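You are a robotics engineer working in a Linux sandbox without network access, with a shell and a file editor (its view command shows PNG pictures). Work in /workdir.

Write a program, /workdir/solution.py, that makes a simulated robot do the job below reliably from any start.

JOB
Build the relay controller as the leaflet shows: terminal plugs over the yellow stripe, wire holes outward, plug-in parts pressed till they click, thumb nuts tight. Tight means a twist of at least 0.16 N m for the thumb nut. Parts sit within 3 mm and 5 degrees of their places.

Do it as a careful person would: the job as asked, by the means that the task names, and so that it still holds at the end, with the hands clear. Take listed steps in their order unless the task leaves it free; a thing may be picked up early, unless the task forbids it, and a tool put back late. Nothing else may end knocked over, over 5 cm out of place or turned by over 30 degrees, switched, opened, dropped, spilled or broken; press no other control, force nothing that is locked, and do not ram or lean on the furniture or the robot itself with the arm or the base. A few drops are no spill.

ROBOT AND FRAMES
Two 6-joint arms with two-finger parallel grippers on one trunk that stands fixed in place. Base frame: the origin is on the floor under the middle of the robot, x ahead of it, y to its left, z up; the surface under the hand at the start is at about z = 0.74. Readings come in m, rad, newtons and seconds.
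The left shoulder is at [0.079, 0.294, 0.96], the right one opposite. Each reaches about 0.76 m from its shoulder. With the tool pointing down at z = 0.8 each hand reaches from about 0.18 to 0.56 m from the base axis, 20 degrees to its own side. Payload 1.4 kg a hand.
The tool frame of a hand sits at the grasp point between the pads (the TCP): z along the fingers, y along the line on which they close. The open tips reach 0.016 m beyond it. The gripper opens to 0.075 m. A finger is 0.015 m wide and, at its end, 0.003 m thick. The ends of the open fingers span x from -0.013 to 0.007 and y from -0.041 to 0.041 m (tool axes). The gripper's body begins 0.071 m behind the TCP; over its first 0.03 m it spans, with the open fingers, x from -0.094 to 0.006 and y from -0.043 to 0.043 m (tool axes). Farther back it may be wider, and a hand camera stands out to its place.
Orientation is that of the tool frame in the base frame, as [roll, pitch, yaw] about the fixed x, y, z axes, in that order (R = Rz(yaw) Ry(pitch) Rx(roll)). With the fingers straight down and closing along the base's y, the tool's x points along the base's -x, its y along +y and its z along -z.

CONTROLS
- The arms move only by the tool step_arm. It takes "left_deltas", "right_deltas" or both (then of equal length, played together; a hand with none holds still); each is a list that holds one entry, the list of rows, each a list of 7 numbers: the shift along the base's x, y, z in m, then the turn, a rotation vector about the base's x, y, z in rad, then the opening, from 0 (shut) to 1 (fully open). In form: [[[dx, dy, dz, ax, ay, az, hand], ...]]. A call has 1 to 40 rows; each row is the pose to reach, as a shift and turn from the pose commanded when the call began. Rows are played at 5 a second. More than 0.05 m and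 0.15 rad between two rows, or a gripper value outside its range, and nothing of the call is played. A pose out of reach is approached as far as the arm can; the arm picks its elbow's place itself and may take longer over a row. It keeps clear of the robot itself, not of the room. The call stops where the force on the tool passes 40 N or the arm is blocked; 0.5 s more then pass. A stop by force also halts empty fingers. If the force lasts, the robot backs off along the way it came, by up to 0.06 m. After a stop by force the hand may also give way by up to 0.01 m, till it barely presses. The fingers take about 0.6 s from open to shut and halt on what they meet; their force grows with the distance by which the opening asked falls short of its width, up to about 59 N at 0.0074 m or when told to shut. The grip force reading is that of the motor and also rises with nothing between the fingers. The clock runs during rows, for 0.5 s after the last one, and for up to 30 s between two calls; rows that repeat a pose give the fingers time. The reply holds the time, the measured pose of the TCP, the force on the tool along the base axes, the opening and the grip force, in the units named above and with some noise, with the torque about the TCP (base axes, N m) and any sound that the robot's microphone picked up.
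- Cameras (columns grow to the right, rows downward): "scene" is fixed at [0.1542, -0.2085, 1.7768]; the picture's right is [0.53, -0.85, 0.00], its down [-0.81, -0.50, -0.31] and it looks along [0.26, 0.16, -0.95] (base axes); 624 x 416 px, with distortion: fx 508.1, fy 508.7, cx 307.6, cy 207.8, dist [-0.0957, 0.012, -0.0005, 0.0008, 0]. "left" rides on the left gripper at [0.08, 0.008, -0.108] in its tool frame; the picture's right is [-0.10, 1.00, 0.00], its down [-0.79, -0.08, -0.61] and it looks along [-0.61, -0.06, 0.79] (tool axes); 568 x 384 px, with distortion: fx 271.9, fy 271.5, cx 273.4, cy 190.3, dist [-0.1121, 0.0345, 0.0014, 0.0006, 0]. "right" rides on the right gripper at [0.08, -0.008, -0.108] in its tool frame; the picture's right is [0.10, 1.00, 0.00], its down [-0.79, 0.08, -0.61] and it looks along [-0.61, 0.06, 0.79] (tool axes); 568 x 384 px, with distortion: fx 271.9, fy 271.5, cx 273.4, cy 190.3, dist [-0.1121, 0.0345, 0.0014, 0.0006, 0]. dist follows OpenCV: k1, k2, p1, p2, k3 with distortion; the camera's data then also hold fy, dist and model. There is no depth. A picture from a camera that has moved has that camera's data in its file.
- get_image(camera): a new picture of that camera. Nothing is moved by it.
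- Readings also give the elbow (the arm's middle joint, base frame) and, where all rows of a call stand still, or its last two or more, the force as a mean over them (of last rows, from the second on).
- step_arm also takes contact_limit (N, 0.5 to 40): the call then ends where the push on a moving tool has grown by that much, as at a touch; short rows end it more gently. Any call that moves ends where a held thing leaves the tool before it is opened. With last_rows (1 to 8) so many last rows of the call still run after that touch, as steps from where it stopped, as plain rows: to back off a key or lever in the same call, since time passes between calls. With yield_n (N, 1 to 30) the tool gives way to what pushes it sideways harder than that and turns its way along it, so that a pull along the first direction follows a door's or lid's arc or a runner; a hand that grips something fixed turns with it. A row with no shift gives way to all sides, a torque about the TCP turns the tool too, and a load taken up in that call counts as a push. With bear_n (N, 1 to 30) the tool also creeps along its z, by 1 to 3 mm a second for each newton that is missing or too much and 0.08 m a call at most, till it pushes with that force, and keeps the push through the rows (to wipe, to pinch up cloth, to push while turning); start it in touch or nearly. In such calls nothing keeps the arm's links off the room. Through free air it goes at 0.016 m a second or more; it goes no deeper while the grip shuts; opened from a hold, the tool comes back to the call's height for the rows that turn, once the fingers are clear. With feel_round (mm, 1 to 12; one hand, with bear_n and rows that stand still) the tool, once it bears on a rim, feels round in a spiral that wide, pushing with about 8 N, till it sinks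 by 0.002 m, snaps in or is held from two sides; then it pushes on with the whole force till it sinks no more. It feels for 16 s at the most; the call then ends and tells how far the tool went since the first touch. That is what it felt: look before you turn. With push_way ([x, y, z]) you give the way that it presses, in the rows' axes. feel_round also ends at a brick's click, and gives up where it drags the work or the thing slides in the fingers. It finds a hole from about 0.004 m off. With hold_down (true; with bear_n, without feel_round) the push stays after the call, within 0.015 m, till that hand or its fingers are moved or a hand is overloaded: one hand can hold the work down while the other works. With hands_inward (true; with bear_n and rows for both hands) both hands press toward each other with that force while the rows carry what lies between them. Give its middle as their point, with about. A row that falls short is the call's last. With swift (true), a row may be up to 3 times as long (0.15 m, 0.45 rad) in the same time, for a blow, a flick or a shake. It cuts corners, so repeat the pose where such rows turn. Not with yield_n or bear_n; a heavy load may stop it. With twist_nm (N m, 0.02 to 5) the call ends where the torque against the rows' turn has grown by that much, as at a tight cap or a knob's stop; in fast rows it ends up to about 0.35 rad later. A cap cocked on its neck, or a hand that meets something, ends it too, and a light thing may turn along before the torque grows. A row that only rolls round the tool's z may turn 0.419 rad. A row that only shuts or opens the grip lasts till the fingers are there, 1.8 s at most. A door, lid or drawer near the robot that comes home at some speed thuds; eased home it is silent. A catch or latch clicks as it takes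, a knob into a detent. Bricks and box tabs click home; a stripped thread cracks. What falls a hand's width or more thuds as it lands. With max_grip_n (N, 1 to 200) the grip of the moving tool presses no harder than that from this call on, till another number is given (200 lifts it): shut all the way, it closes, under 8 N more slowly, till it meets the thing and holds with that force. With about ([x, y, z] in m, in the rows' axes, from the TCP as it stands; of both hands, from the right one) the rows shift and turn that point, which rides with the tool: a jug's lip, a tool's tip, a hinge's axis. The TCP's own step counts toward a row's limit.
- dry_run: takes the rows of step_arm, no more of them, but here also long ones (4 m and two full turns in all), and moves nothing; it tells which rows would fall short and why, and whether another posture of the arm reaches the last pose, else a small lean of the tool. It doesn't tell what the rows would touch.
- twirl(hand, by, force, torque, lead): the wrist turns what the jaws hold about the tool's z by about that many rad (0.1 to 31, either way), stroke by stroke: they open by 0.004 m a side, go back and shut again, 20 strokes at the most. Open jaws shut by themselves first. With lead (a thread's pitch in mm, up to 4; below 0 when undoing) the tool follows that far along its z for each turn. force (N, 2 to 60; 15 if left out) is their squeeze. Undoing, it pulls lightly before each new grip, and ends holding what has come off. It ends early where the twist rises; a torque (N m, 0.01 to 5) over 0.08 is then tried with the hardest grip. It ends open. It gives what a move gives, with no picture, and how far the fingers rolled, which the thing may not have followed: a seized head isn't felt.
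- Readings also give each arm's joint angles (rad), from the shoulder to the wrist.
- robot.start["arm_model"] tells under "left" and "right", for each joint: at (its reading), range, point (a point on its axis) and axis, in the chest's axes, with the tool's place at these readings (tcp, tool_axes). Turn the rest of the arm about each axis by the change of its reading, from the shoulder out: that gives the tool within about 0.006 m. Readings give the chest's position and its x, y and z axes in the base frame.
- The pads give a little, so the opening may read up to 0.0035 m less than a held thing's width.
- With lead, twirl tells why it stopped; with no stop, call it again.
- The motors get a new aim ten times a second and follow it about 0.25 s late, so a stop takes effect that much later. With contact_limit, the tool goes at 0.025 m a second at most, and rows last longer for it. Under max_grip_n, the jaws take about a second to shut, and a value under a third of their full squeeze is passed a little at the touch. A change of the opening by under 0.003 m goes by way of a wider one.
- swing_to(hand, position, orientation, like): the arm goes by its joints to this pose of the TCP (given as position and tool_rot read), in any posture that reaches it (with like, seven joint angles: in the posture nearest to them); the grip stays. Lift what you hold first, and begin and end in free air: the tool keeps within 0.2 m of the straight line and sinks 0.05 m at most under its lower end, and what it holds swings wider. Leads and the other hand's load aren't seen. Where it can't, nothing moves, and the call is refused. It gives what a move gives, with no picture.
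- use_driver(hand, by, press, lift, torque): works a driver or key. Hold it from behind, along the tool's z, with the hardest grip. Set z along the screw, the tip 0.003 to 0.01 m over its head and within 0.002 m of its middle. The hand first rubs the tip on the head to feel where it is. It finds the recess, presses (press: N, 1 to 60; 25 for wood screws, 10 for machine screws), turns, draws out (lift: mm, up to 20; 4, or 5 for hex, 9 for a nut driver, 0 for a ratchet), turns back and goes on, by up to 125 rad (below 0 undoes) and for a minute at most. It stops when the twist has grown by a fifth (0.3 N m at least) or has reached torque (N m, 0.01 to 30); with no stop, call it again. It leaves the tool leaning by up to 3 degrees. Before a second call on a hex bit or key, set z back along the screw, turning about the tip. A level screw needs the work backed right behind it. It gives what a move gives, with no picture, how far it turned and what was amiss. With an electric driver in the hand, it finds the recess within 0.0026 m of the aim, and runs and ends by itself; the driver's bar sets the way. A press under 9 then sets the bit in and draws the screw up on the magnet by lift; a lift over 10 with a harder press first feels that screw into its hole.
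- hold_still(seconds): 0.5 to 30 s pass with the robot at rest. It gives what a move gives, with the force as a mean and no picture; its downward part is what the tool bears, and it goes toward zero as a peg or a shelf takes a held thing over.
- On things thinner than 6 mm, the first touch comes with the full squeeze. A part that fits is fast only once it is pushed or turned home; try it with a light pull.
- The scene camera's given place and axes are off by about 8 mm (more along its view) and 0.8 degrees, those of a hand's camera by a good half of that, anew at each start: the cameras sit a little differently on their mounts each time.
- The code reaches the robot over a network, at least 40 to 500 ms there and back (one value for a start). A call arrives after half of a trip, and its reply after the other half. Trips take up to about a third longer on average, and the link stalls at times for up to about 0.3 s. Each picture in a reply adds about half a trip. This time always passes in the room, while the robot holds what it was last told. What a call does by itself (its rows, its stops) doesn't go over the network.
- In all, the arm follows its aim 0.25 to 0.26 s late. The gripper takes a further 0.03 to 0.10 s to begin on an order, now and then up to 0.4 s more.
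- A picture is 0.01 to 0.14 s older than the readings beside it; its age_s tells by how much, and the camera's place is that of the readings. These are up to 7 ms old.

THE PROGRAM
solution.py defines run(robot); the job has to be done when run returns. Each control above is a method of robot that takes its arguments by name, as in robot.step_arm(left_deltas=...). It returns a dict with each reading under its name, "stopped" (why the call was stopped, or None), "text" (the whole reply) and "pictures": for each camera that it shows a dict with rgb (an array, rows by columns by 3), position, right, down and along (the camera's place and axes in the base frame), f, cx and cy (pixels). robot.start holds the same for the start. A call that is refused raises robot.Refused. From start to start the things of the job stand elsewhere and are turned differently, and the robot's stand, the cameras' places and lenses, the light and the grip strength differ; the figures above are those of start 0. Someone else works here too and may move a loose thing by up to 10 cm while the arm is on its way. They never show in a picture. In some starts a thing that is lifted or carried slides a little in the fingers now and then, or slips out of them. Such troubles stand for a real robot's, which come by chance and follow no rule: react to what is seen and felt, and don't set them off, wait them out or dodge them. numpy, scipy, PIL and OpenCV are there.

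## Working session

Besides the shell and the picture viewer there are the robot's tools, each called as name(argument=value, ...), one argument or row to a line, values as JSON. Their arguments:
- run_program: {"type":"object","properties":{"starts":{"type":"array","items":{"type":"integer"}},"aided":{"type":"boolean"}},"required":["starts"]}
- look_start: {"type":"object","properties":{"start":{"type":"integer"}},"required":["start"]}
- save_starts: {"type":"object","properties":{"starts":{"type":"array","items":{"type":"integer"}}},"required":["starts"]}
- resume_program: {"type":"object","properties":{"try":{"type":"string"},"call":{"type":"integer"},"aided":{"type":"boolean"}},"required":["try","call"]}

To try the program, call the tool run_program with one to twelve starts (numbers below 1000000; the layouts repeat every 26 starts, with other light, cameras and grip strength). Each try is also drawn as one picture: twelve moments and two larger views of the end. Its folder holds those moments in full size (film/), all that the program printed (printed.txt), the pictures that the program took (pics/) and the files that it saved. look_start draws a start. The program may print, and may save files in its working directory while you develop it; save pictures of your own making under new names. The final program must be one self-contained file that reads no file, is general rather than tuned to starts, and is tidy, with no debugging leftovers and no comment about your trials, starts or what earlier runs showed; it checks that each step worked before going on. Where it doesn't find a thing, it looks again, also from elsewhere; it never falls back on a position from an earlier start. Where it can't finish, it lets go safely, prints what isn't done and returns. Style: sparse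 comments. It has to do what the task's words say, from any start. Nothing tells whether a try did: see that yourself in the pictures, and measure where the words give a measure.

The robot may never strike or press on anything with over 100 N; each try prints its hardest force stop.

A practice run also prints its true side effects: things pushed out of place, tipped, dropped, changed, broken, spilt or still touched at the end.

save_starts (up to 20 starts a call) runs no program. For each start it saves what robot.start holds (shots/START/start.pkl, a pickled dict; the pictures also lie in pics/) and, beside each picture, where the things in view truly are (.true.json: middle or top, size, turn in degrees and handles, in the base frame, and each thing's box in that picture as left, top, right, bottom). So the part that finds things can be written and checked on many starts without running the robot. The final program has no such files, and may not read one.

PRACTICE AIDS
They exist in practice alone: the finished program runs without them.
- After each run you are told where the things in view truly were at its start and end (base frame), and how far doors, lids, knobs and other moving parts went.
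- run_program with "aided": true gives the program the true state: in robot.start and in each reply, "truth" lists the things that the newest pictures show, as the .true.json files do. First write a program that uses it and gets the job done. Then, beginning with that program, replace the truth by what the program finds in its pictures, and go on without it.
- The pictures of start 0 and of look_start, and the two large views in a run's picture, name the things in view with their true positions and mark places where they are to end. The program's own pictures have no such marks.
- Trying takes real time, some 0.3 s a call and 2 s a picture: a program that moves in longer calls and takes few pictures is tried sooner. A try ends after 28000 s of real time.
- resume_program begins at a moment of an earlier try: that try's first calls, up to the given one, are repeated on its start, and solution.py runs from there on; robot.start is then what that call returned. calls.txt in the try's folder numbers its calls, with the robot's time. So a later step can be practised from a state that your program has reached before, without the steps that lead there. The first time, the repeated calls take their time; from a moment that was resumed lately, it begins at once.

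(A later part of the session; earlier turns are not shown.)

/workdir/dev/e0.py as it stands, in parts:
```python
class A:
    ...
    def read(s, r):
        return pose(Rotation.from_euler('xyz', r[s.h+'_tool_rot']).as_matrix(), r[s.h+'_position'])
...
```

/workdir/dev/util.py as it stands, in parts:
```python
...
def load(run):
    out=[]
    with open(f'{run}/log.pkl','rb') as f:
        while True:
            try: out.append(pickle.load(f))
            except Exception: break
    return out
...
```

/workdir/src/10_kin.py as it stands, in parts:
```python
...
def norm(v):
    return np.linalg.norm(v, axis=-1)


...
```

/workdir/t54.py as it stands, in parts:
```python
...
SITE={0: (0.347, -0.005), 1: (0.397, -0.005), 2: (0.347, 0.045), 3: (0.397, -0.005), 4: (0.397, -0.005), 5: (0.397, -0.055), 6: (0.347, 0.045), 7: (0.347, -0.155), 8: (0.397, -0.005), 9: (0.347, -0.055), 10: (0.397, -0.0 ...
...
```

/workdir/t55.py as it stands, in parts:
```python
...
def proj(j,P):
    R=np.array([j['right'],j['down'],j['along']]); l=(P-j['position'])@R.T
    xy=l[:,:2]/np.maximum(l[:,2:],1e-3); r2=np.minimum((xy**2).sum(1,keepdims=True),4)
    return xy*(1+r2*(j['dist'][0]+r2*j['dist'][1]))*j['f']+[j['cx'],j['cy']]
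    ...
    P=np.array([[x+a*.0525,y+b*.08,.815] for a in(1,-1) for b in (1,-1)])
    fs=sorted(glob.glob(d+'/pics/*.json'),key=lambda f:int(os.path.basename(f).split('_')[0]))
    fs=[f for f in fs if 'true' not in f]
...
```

View /workdir/v/a.png

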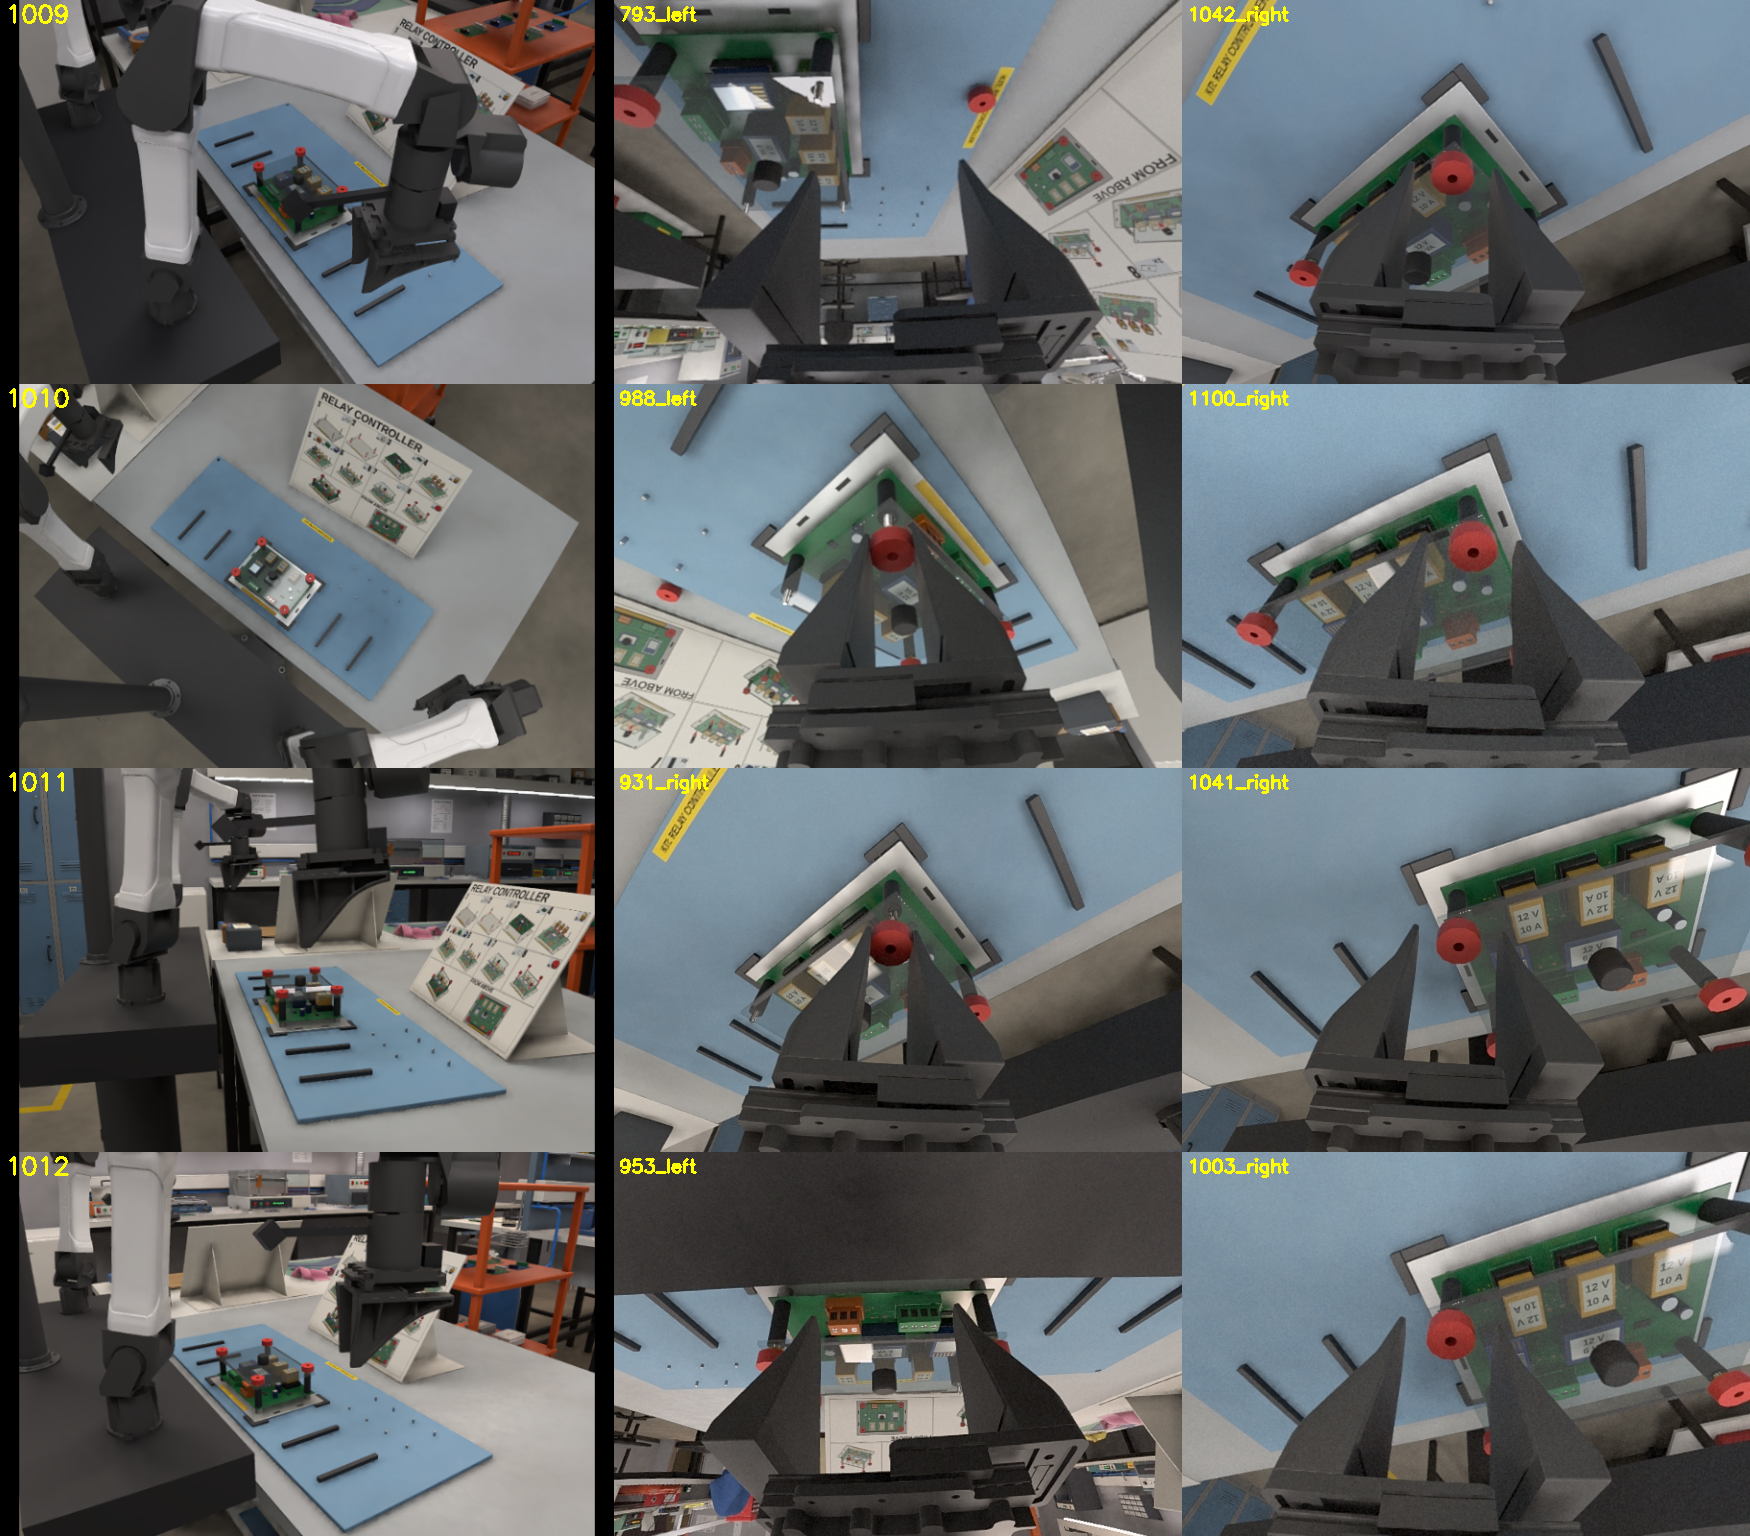

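View /workdir/v/b.png

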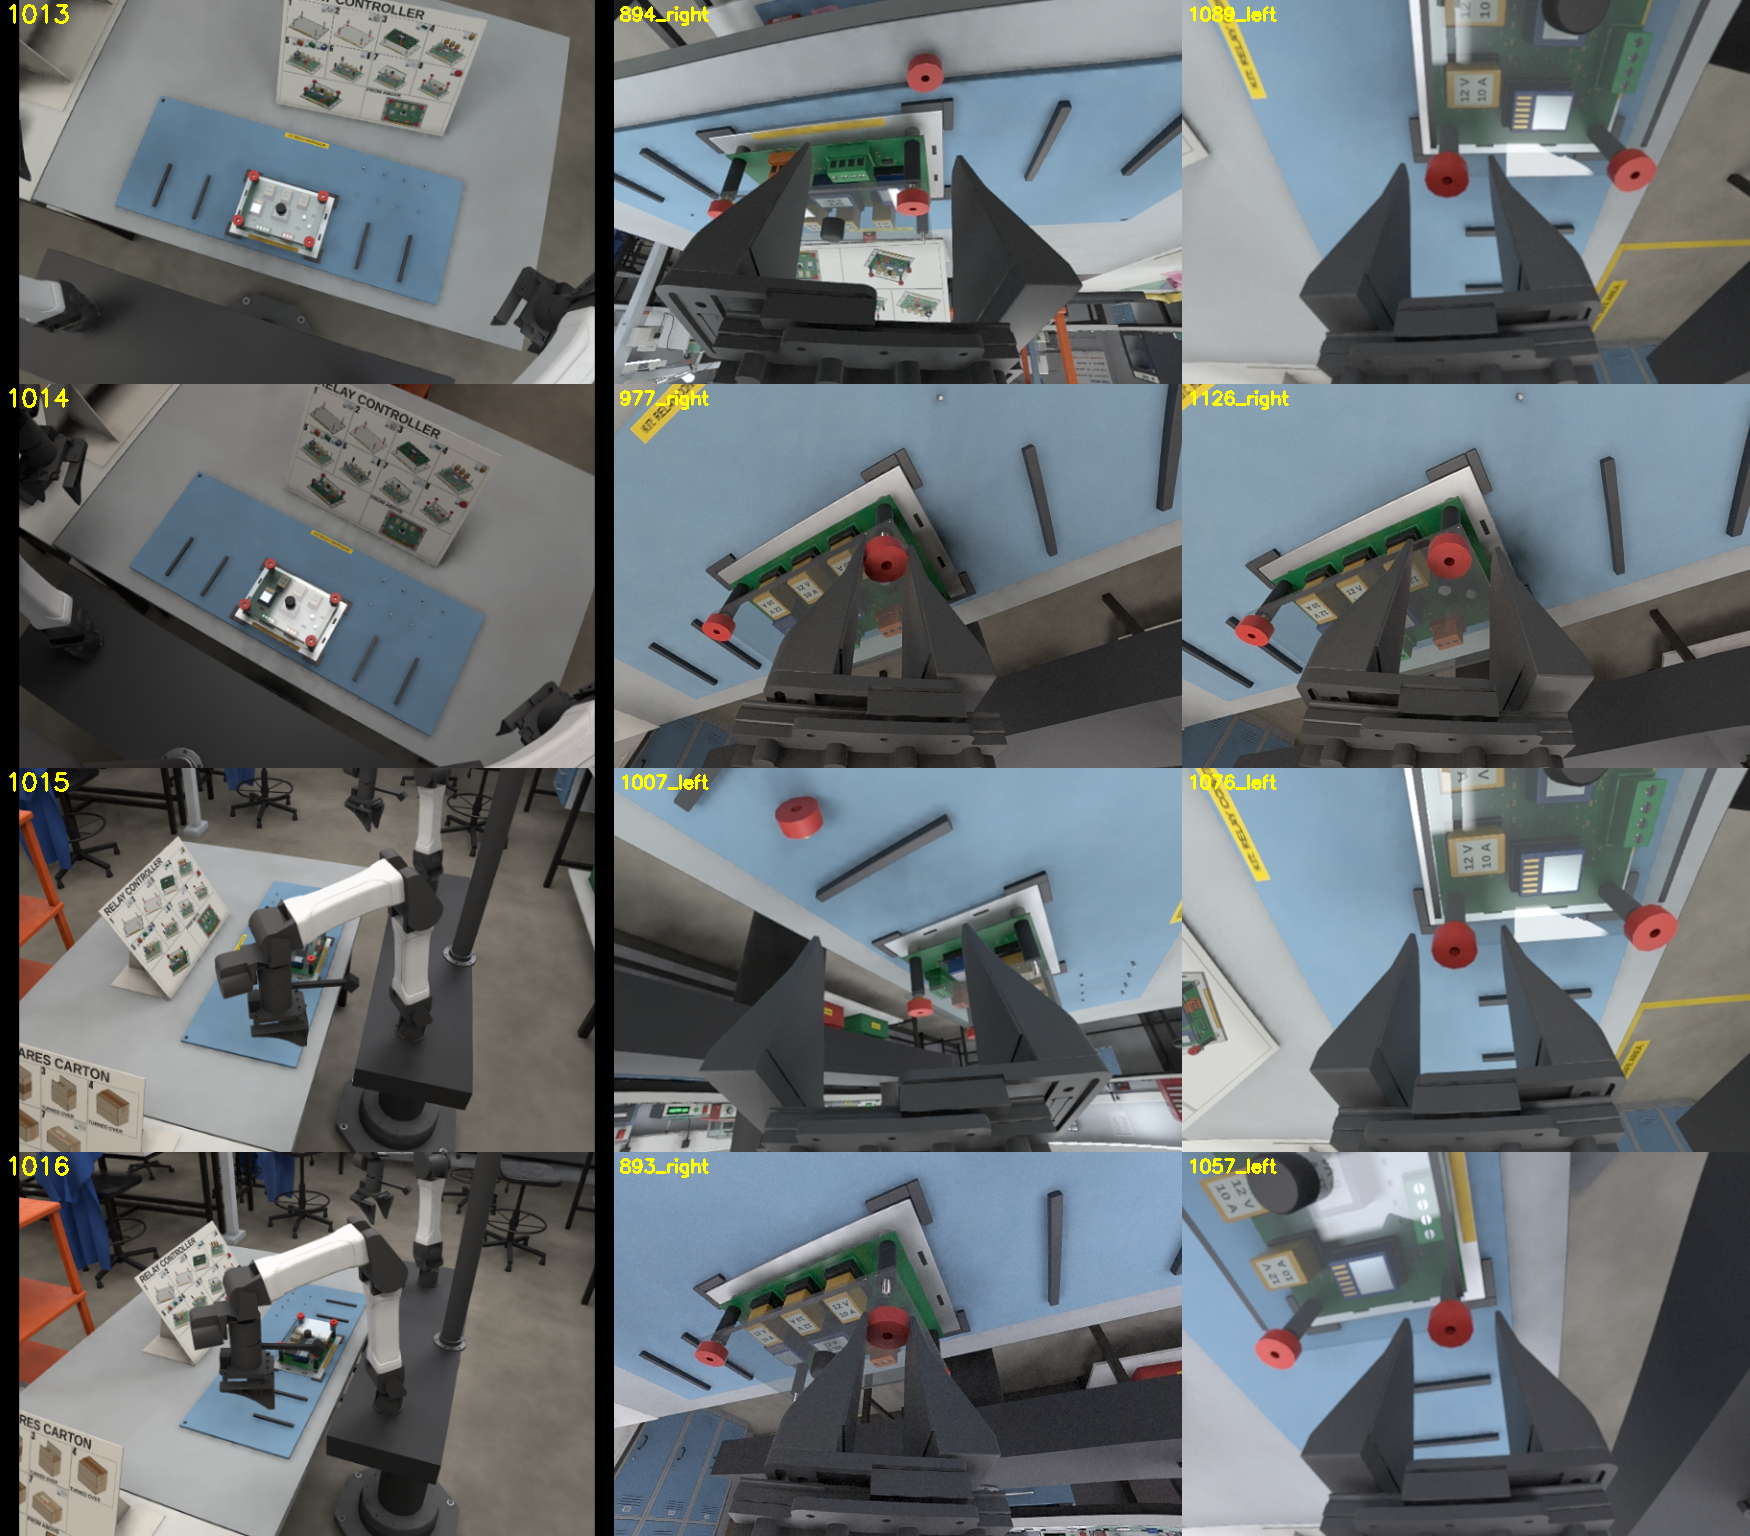

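View /workdir/v/c.png

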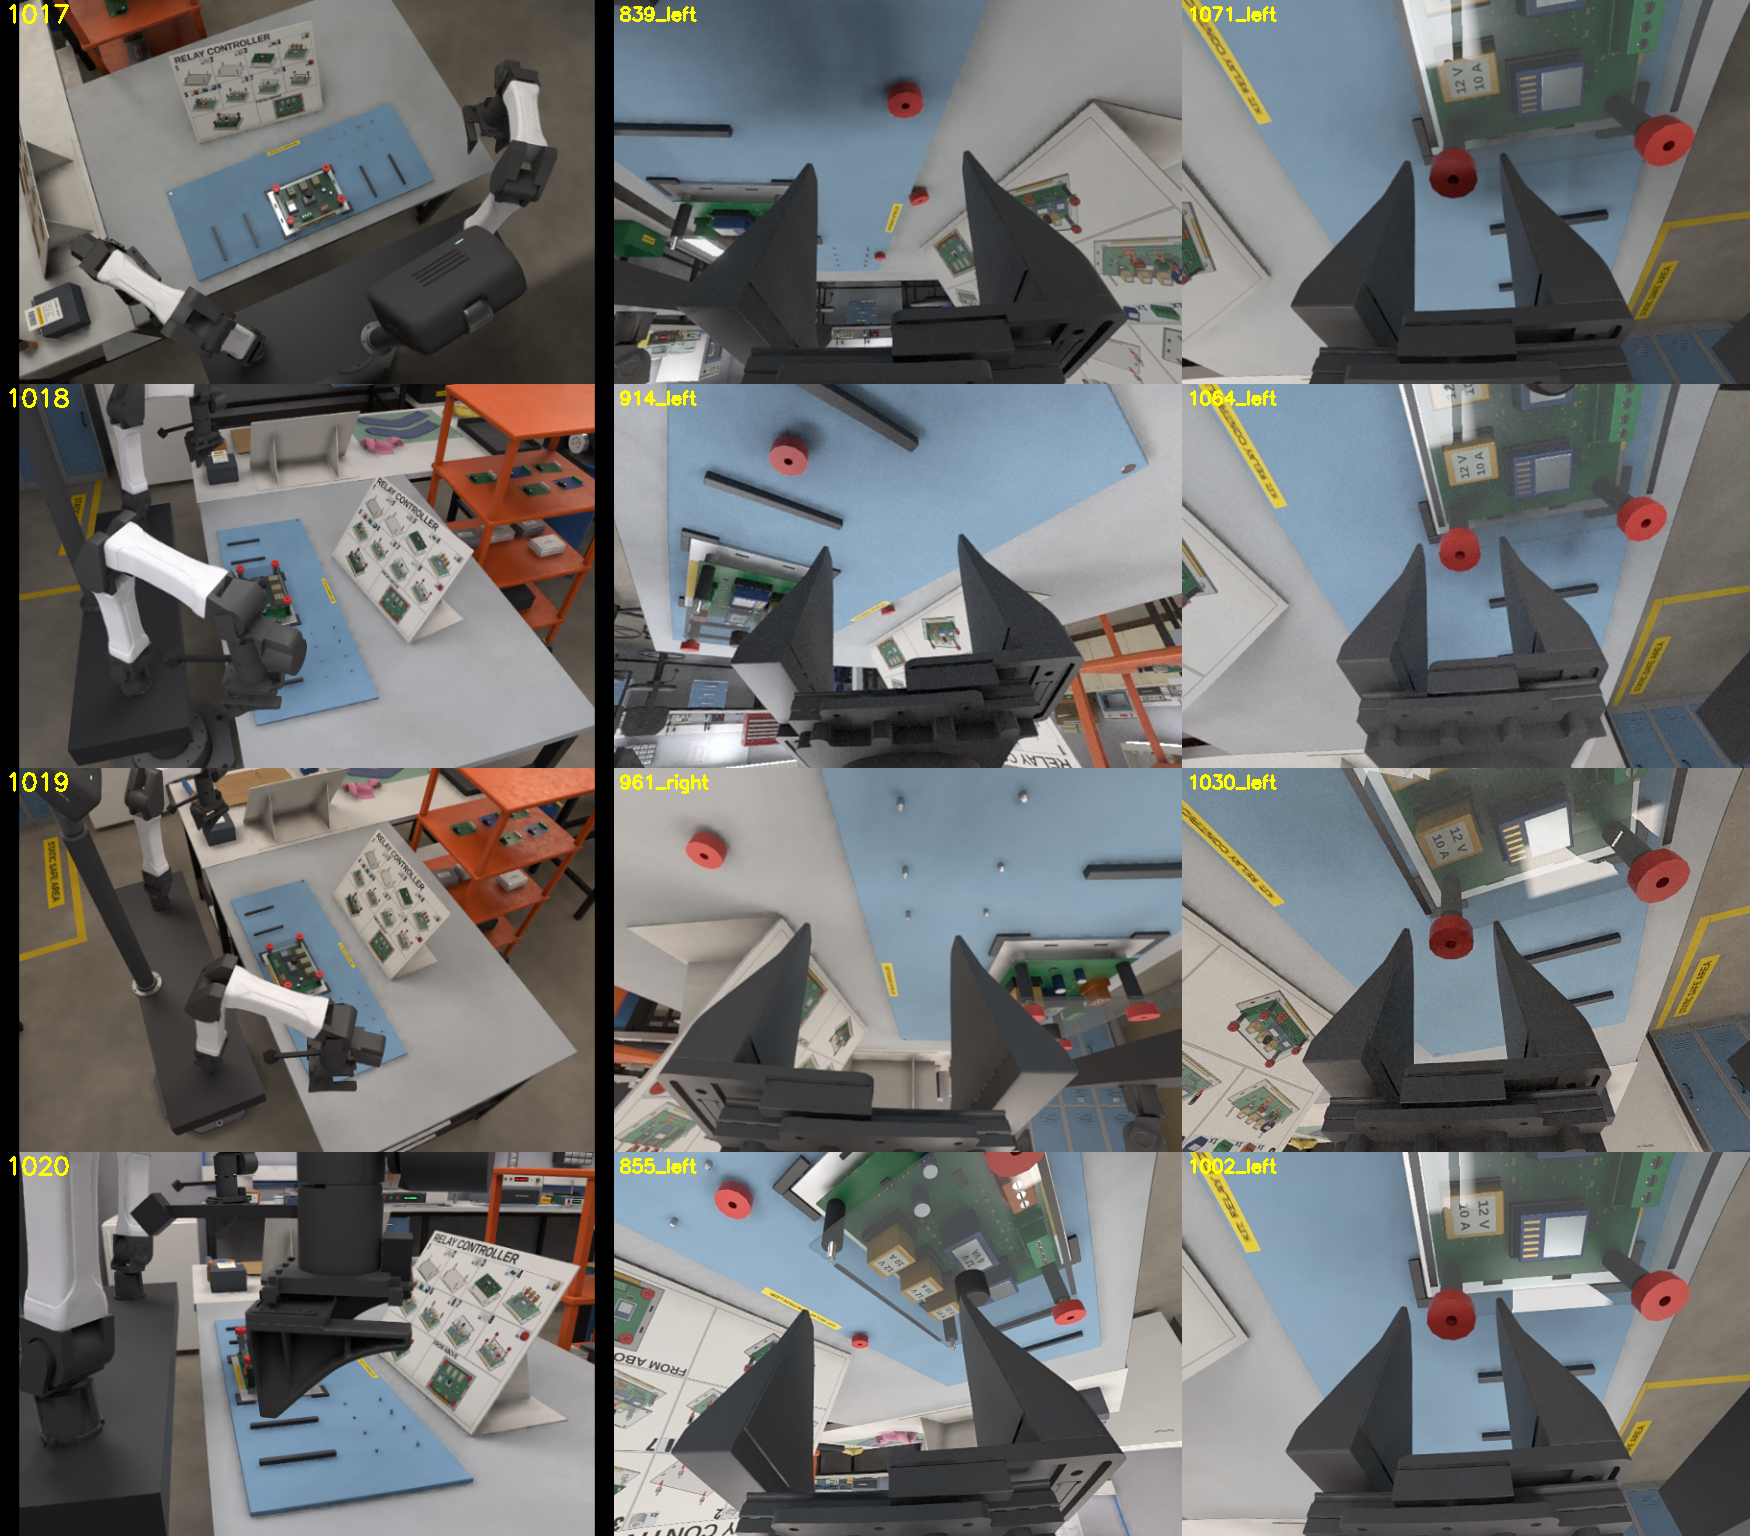

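```bash
cd /workdir; python3 - <<'EOF'
import json,glob
f=sorted(glob.glob('shots/0/**/*.true.json',recursive=True)); print(f)
j=json.load(open(f[-1])); 
for t in (j if isinstance(j,list) else j.get('things',j)):
    if 'relay' in str(t) or 'module' in str(t) or 'plug' in str(t) or 'cover' in str(t): print(t)
EOF
cat > t56.py <<'EOF'
import cv2,glob,sys,json,numpy as np,os
exec(open('t55.py').read().split('rows=[]')[0])
tiles=[]
for s in (1015,1018):
    d=f'runs/022_start{s}'; x,y=SITE[s%26]
    fs=sorted(glob.glob(d+'/pics/*.json'),key=lambda f:int(os.path.basename(f).split('_')[0]))[-110:]
    for P in ([[x+.0525,y-.08,.815],[x+.038,y-.04,.8]],[[x-.0525,y-.08,.815],[x-.05,y-.03,.79]],[[x-.0525,y-.08,.815],[x+.0525,y-.08,.815]]):
        def score(f):
            uv=proj(json.load(open(f)),np.array(P)); return np.minimum(np.minimum(uv,[568,290]-uv).min(1),30).sum()+fs.index(f)*.01
        f=max(fs,key=score); im=cv2.imread(f[:-4]+'png'); im=np.uint8(255*(im/255)**.75); cv2.putText(im,f'{s} '+os.path.basename(f)[:-5],(5,20),0,.6,(0,255,255),2); tiles.append(im)
cv2.imwrite('v/a.png',np.vstack([np.hstack(tiles[:3]),np.hstack(tiles[3:])]))
EOF
python3 t56.py
```

```text
['shots/0/pics/000_left.true.json', 'shots/0/pics/000_right.true.json', 'shots/0/pics/000_scene.true.json']
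{'name': 'clear cover', 'centre': [0.332, -0.25, 0.767], 'size': [0.18, 0.125, 0.022], 'yaw': -90.0, 'tilt': 0, 'foot_top_z': [0.756, 0.778], 'box': [317, 253, 428, 357]}
{'name': 'plug-in relay', 'centre': [0.677, 0.229, 0.755], 'size': [0.02, 0.028, 0.03], 'yaw': 83.0, 'tilt': 0, 'foot_top_z': [0.74, 0.77], 'box': [260, 51, 275, 71]}
{'name': 'plug-in relay', 'centre': [0.457, 0.206, 0.763], 'size': [0.02, 0.028, 0.03], 'yaw': -5.0, 'tilt': 0, 'foot_top_z': [0.748, 0.778], 'box': [211, 129, 228, 148]}
{'name': 'plug-in relay', 'centre': [0.574, 0.088, 0.75], 'size': [0.02, 0.028, 0.03], 'yaw': 0.0, 'tilt': 90, 'foot_top_z': [0.74, 0.76], 'box': [286, 117, 304, 136]}
{'name': 'green terminal plug', 'centre': [0.484, 0.078, 0.758], 'size': [0.032, 0.015, 0.021], 'yaw': -27.0, 'tilt': 0, 'foot_top_z': [0.748, 0.769], 'box': [267, 151, 284, 167]}
{'name': 'orange terminal plug', 'centre': [0.533, -0.058, 0.758], 'size': [0.024, 0.015, 0.021], 'yaw': -33.0, 'tilt': 0, 'foot_top_z': [0.748, 0.769], 'box': [336, 167, 349, 180]}
{'name': 'processor module', 'centre': [0.624, 0.273, 0.749], 'size': [0.026, 0.036, 0.019], 'yaw': -14.0, 'tilt': 0, 'foot_top_z': [0.74, 0.759], 'box': [229, 60, 248, 80]}
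```

View /workdir/v/a.png

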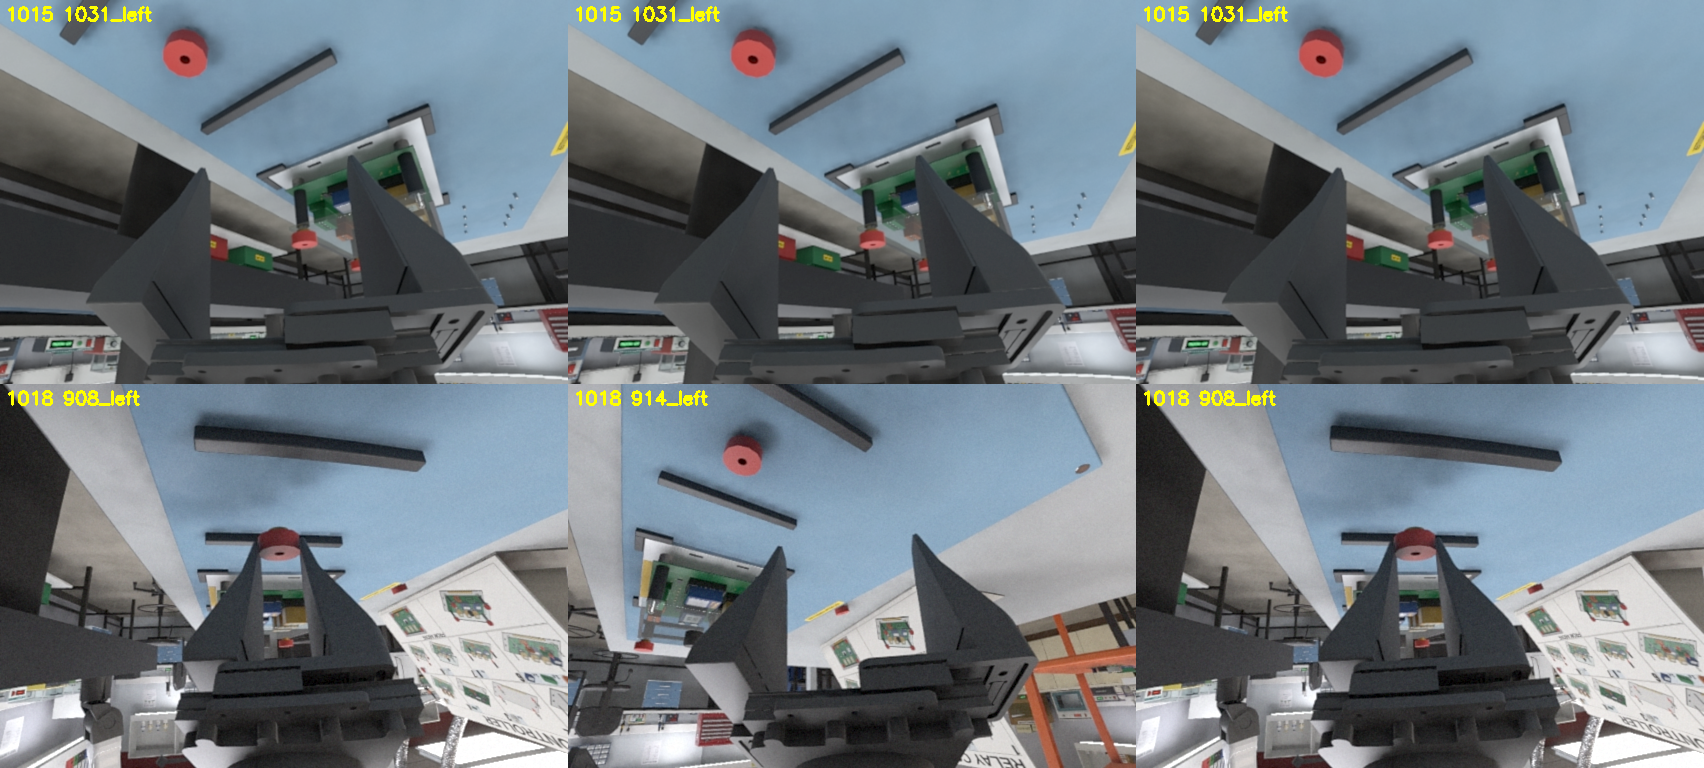

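```bash
cd /workdir; cat > t57.py <<'EOF'
import cv2,glob,sys,json,numpy as np,os
exec(open('t55.py').read().split('rows=[]')[0])
tiles=[]
for s in (1015,1018):
    d=f'runs/022_start{s}'; x,y=SITE[s%26]
    fs=sorted(glob.glob(d+'/pics/*.json'),key=lambda f:int(os.path.basename(f).split('_')[0]))
    fs=[f for f in fs if int(os.path.basename(f).split('_')[0])>600]
    for P in ([[x+.0525,y-.08,.815]],[[x-.0525,y-.08,.815]],[[x-.05,y-.03,.79]] if s==1018 else [[x+.038,y-.04,.8]]):
        def score(f):
            j=json.load(open(f)); uv=proj(j,np.array(P)); return np.minimum(np.minimum(uv,[568,215]-uv).min(1),20).sum()+fs.index(f)*.01-100*(np.linalg.norm(np.array(P[0])-j['position'])>.2)
        f=max(fs,key=score); im=cv2.imread(f[:-4]+'png'); im=np.uint8(255*(im/255)**.75); cv2.putText(im,f'{s} '+os.path.basename(f)[:-5],(5,20),0,.6,(0,255,255),2); tiles.append(im)
cv2.imwrite('v/a.png',np.vstack([np.hstack(tiles[:3]),np.hstack(tiles[3:])]))
# closest views of the leaflet's bottom row
c=[]
for d in glob.glob('runs/022*'):
    s=int(d.split('start')[1]); x,y=SITE[s%26]
    for f in glob.glob(d+'/pics/*t.json'):
        j=json.load(open(f)); P=np.array([[x+.30,y-.1,.785]]); uv=proj(j,P)[0]
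        if 60<uv[0]<508 and 40<uv[1]<200: c.append((np.linalg.norm(P[0]-j['position']),s,f))
c.sort(); seen=set(); tiles=[]
for dd,s,f in c:
    if s in seen: continue
    seen.add(s); im=cv2.imread(f[:-4]+'png'); cv2.putText(im,f[5:],(5,20),0,.5,(0,255,255),1); tiles.append(im)
    if len(tiles)==6: break
cv2.imwrite('v/b.png',np.vstack([np.hstack(tiles[:3]),np.hstack(tiles[3:])]))
EOF
python3 t57.py; ls v | head -50
```

```text
D.pkl
S.pkl
a.png
b.png
c.png
cal.pkl
m0.png
m12.png
m18.png
m24.png
m6.png
o1.txt
o2.txt
res.pkl
senses.pkl
```

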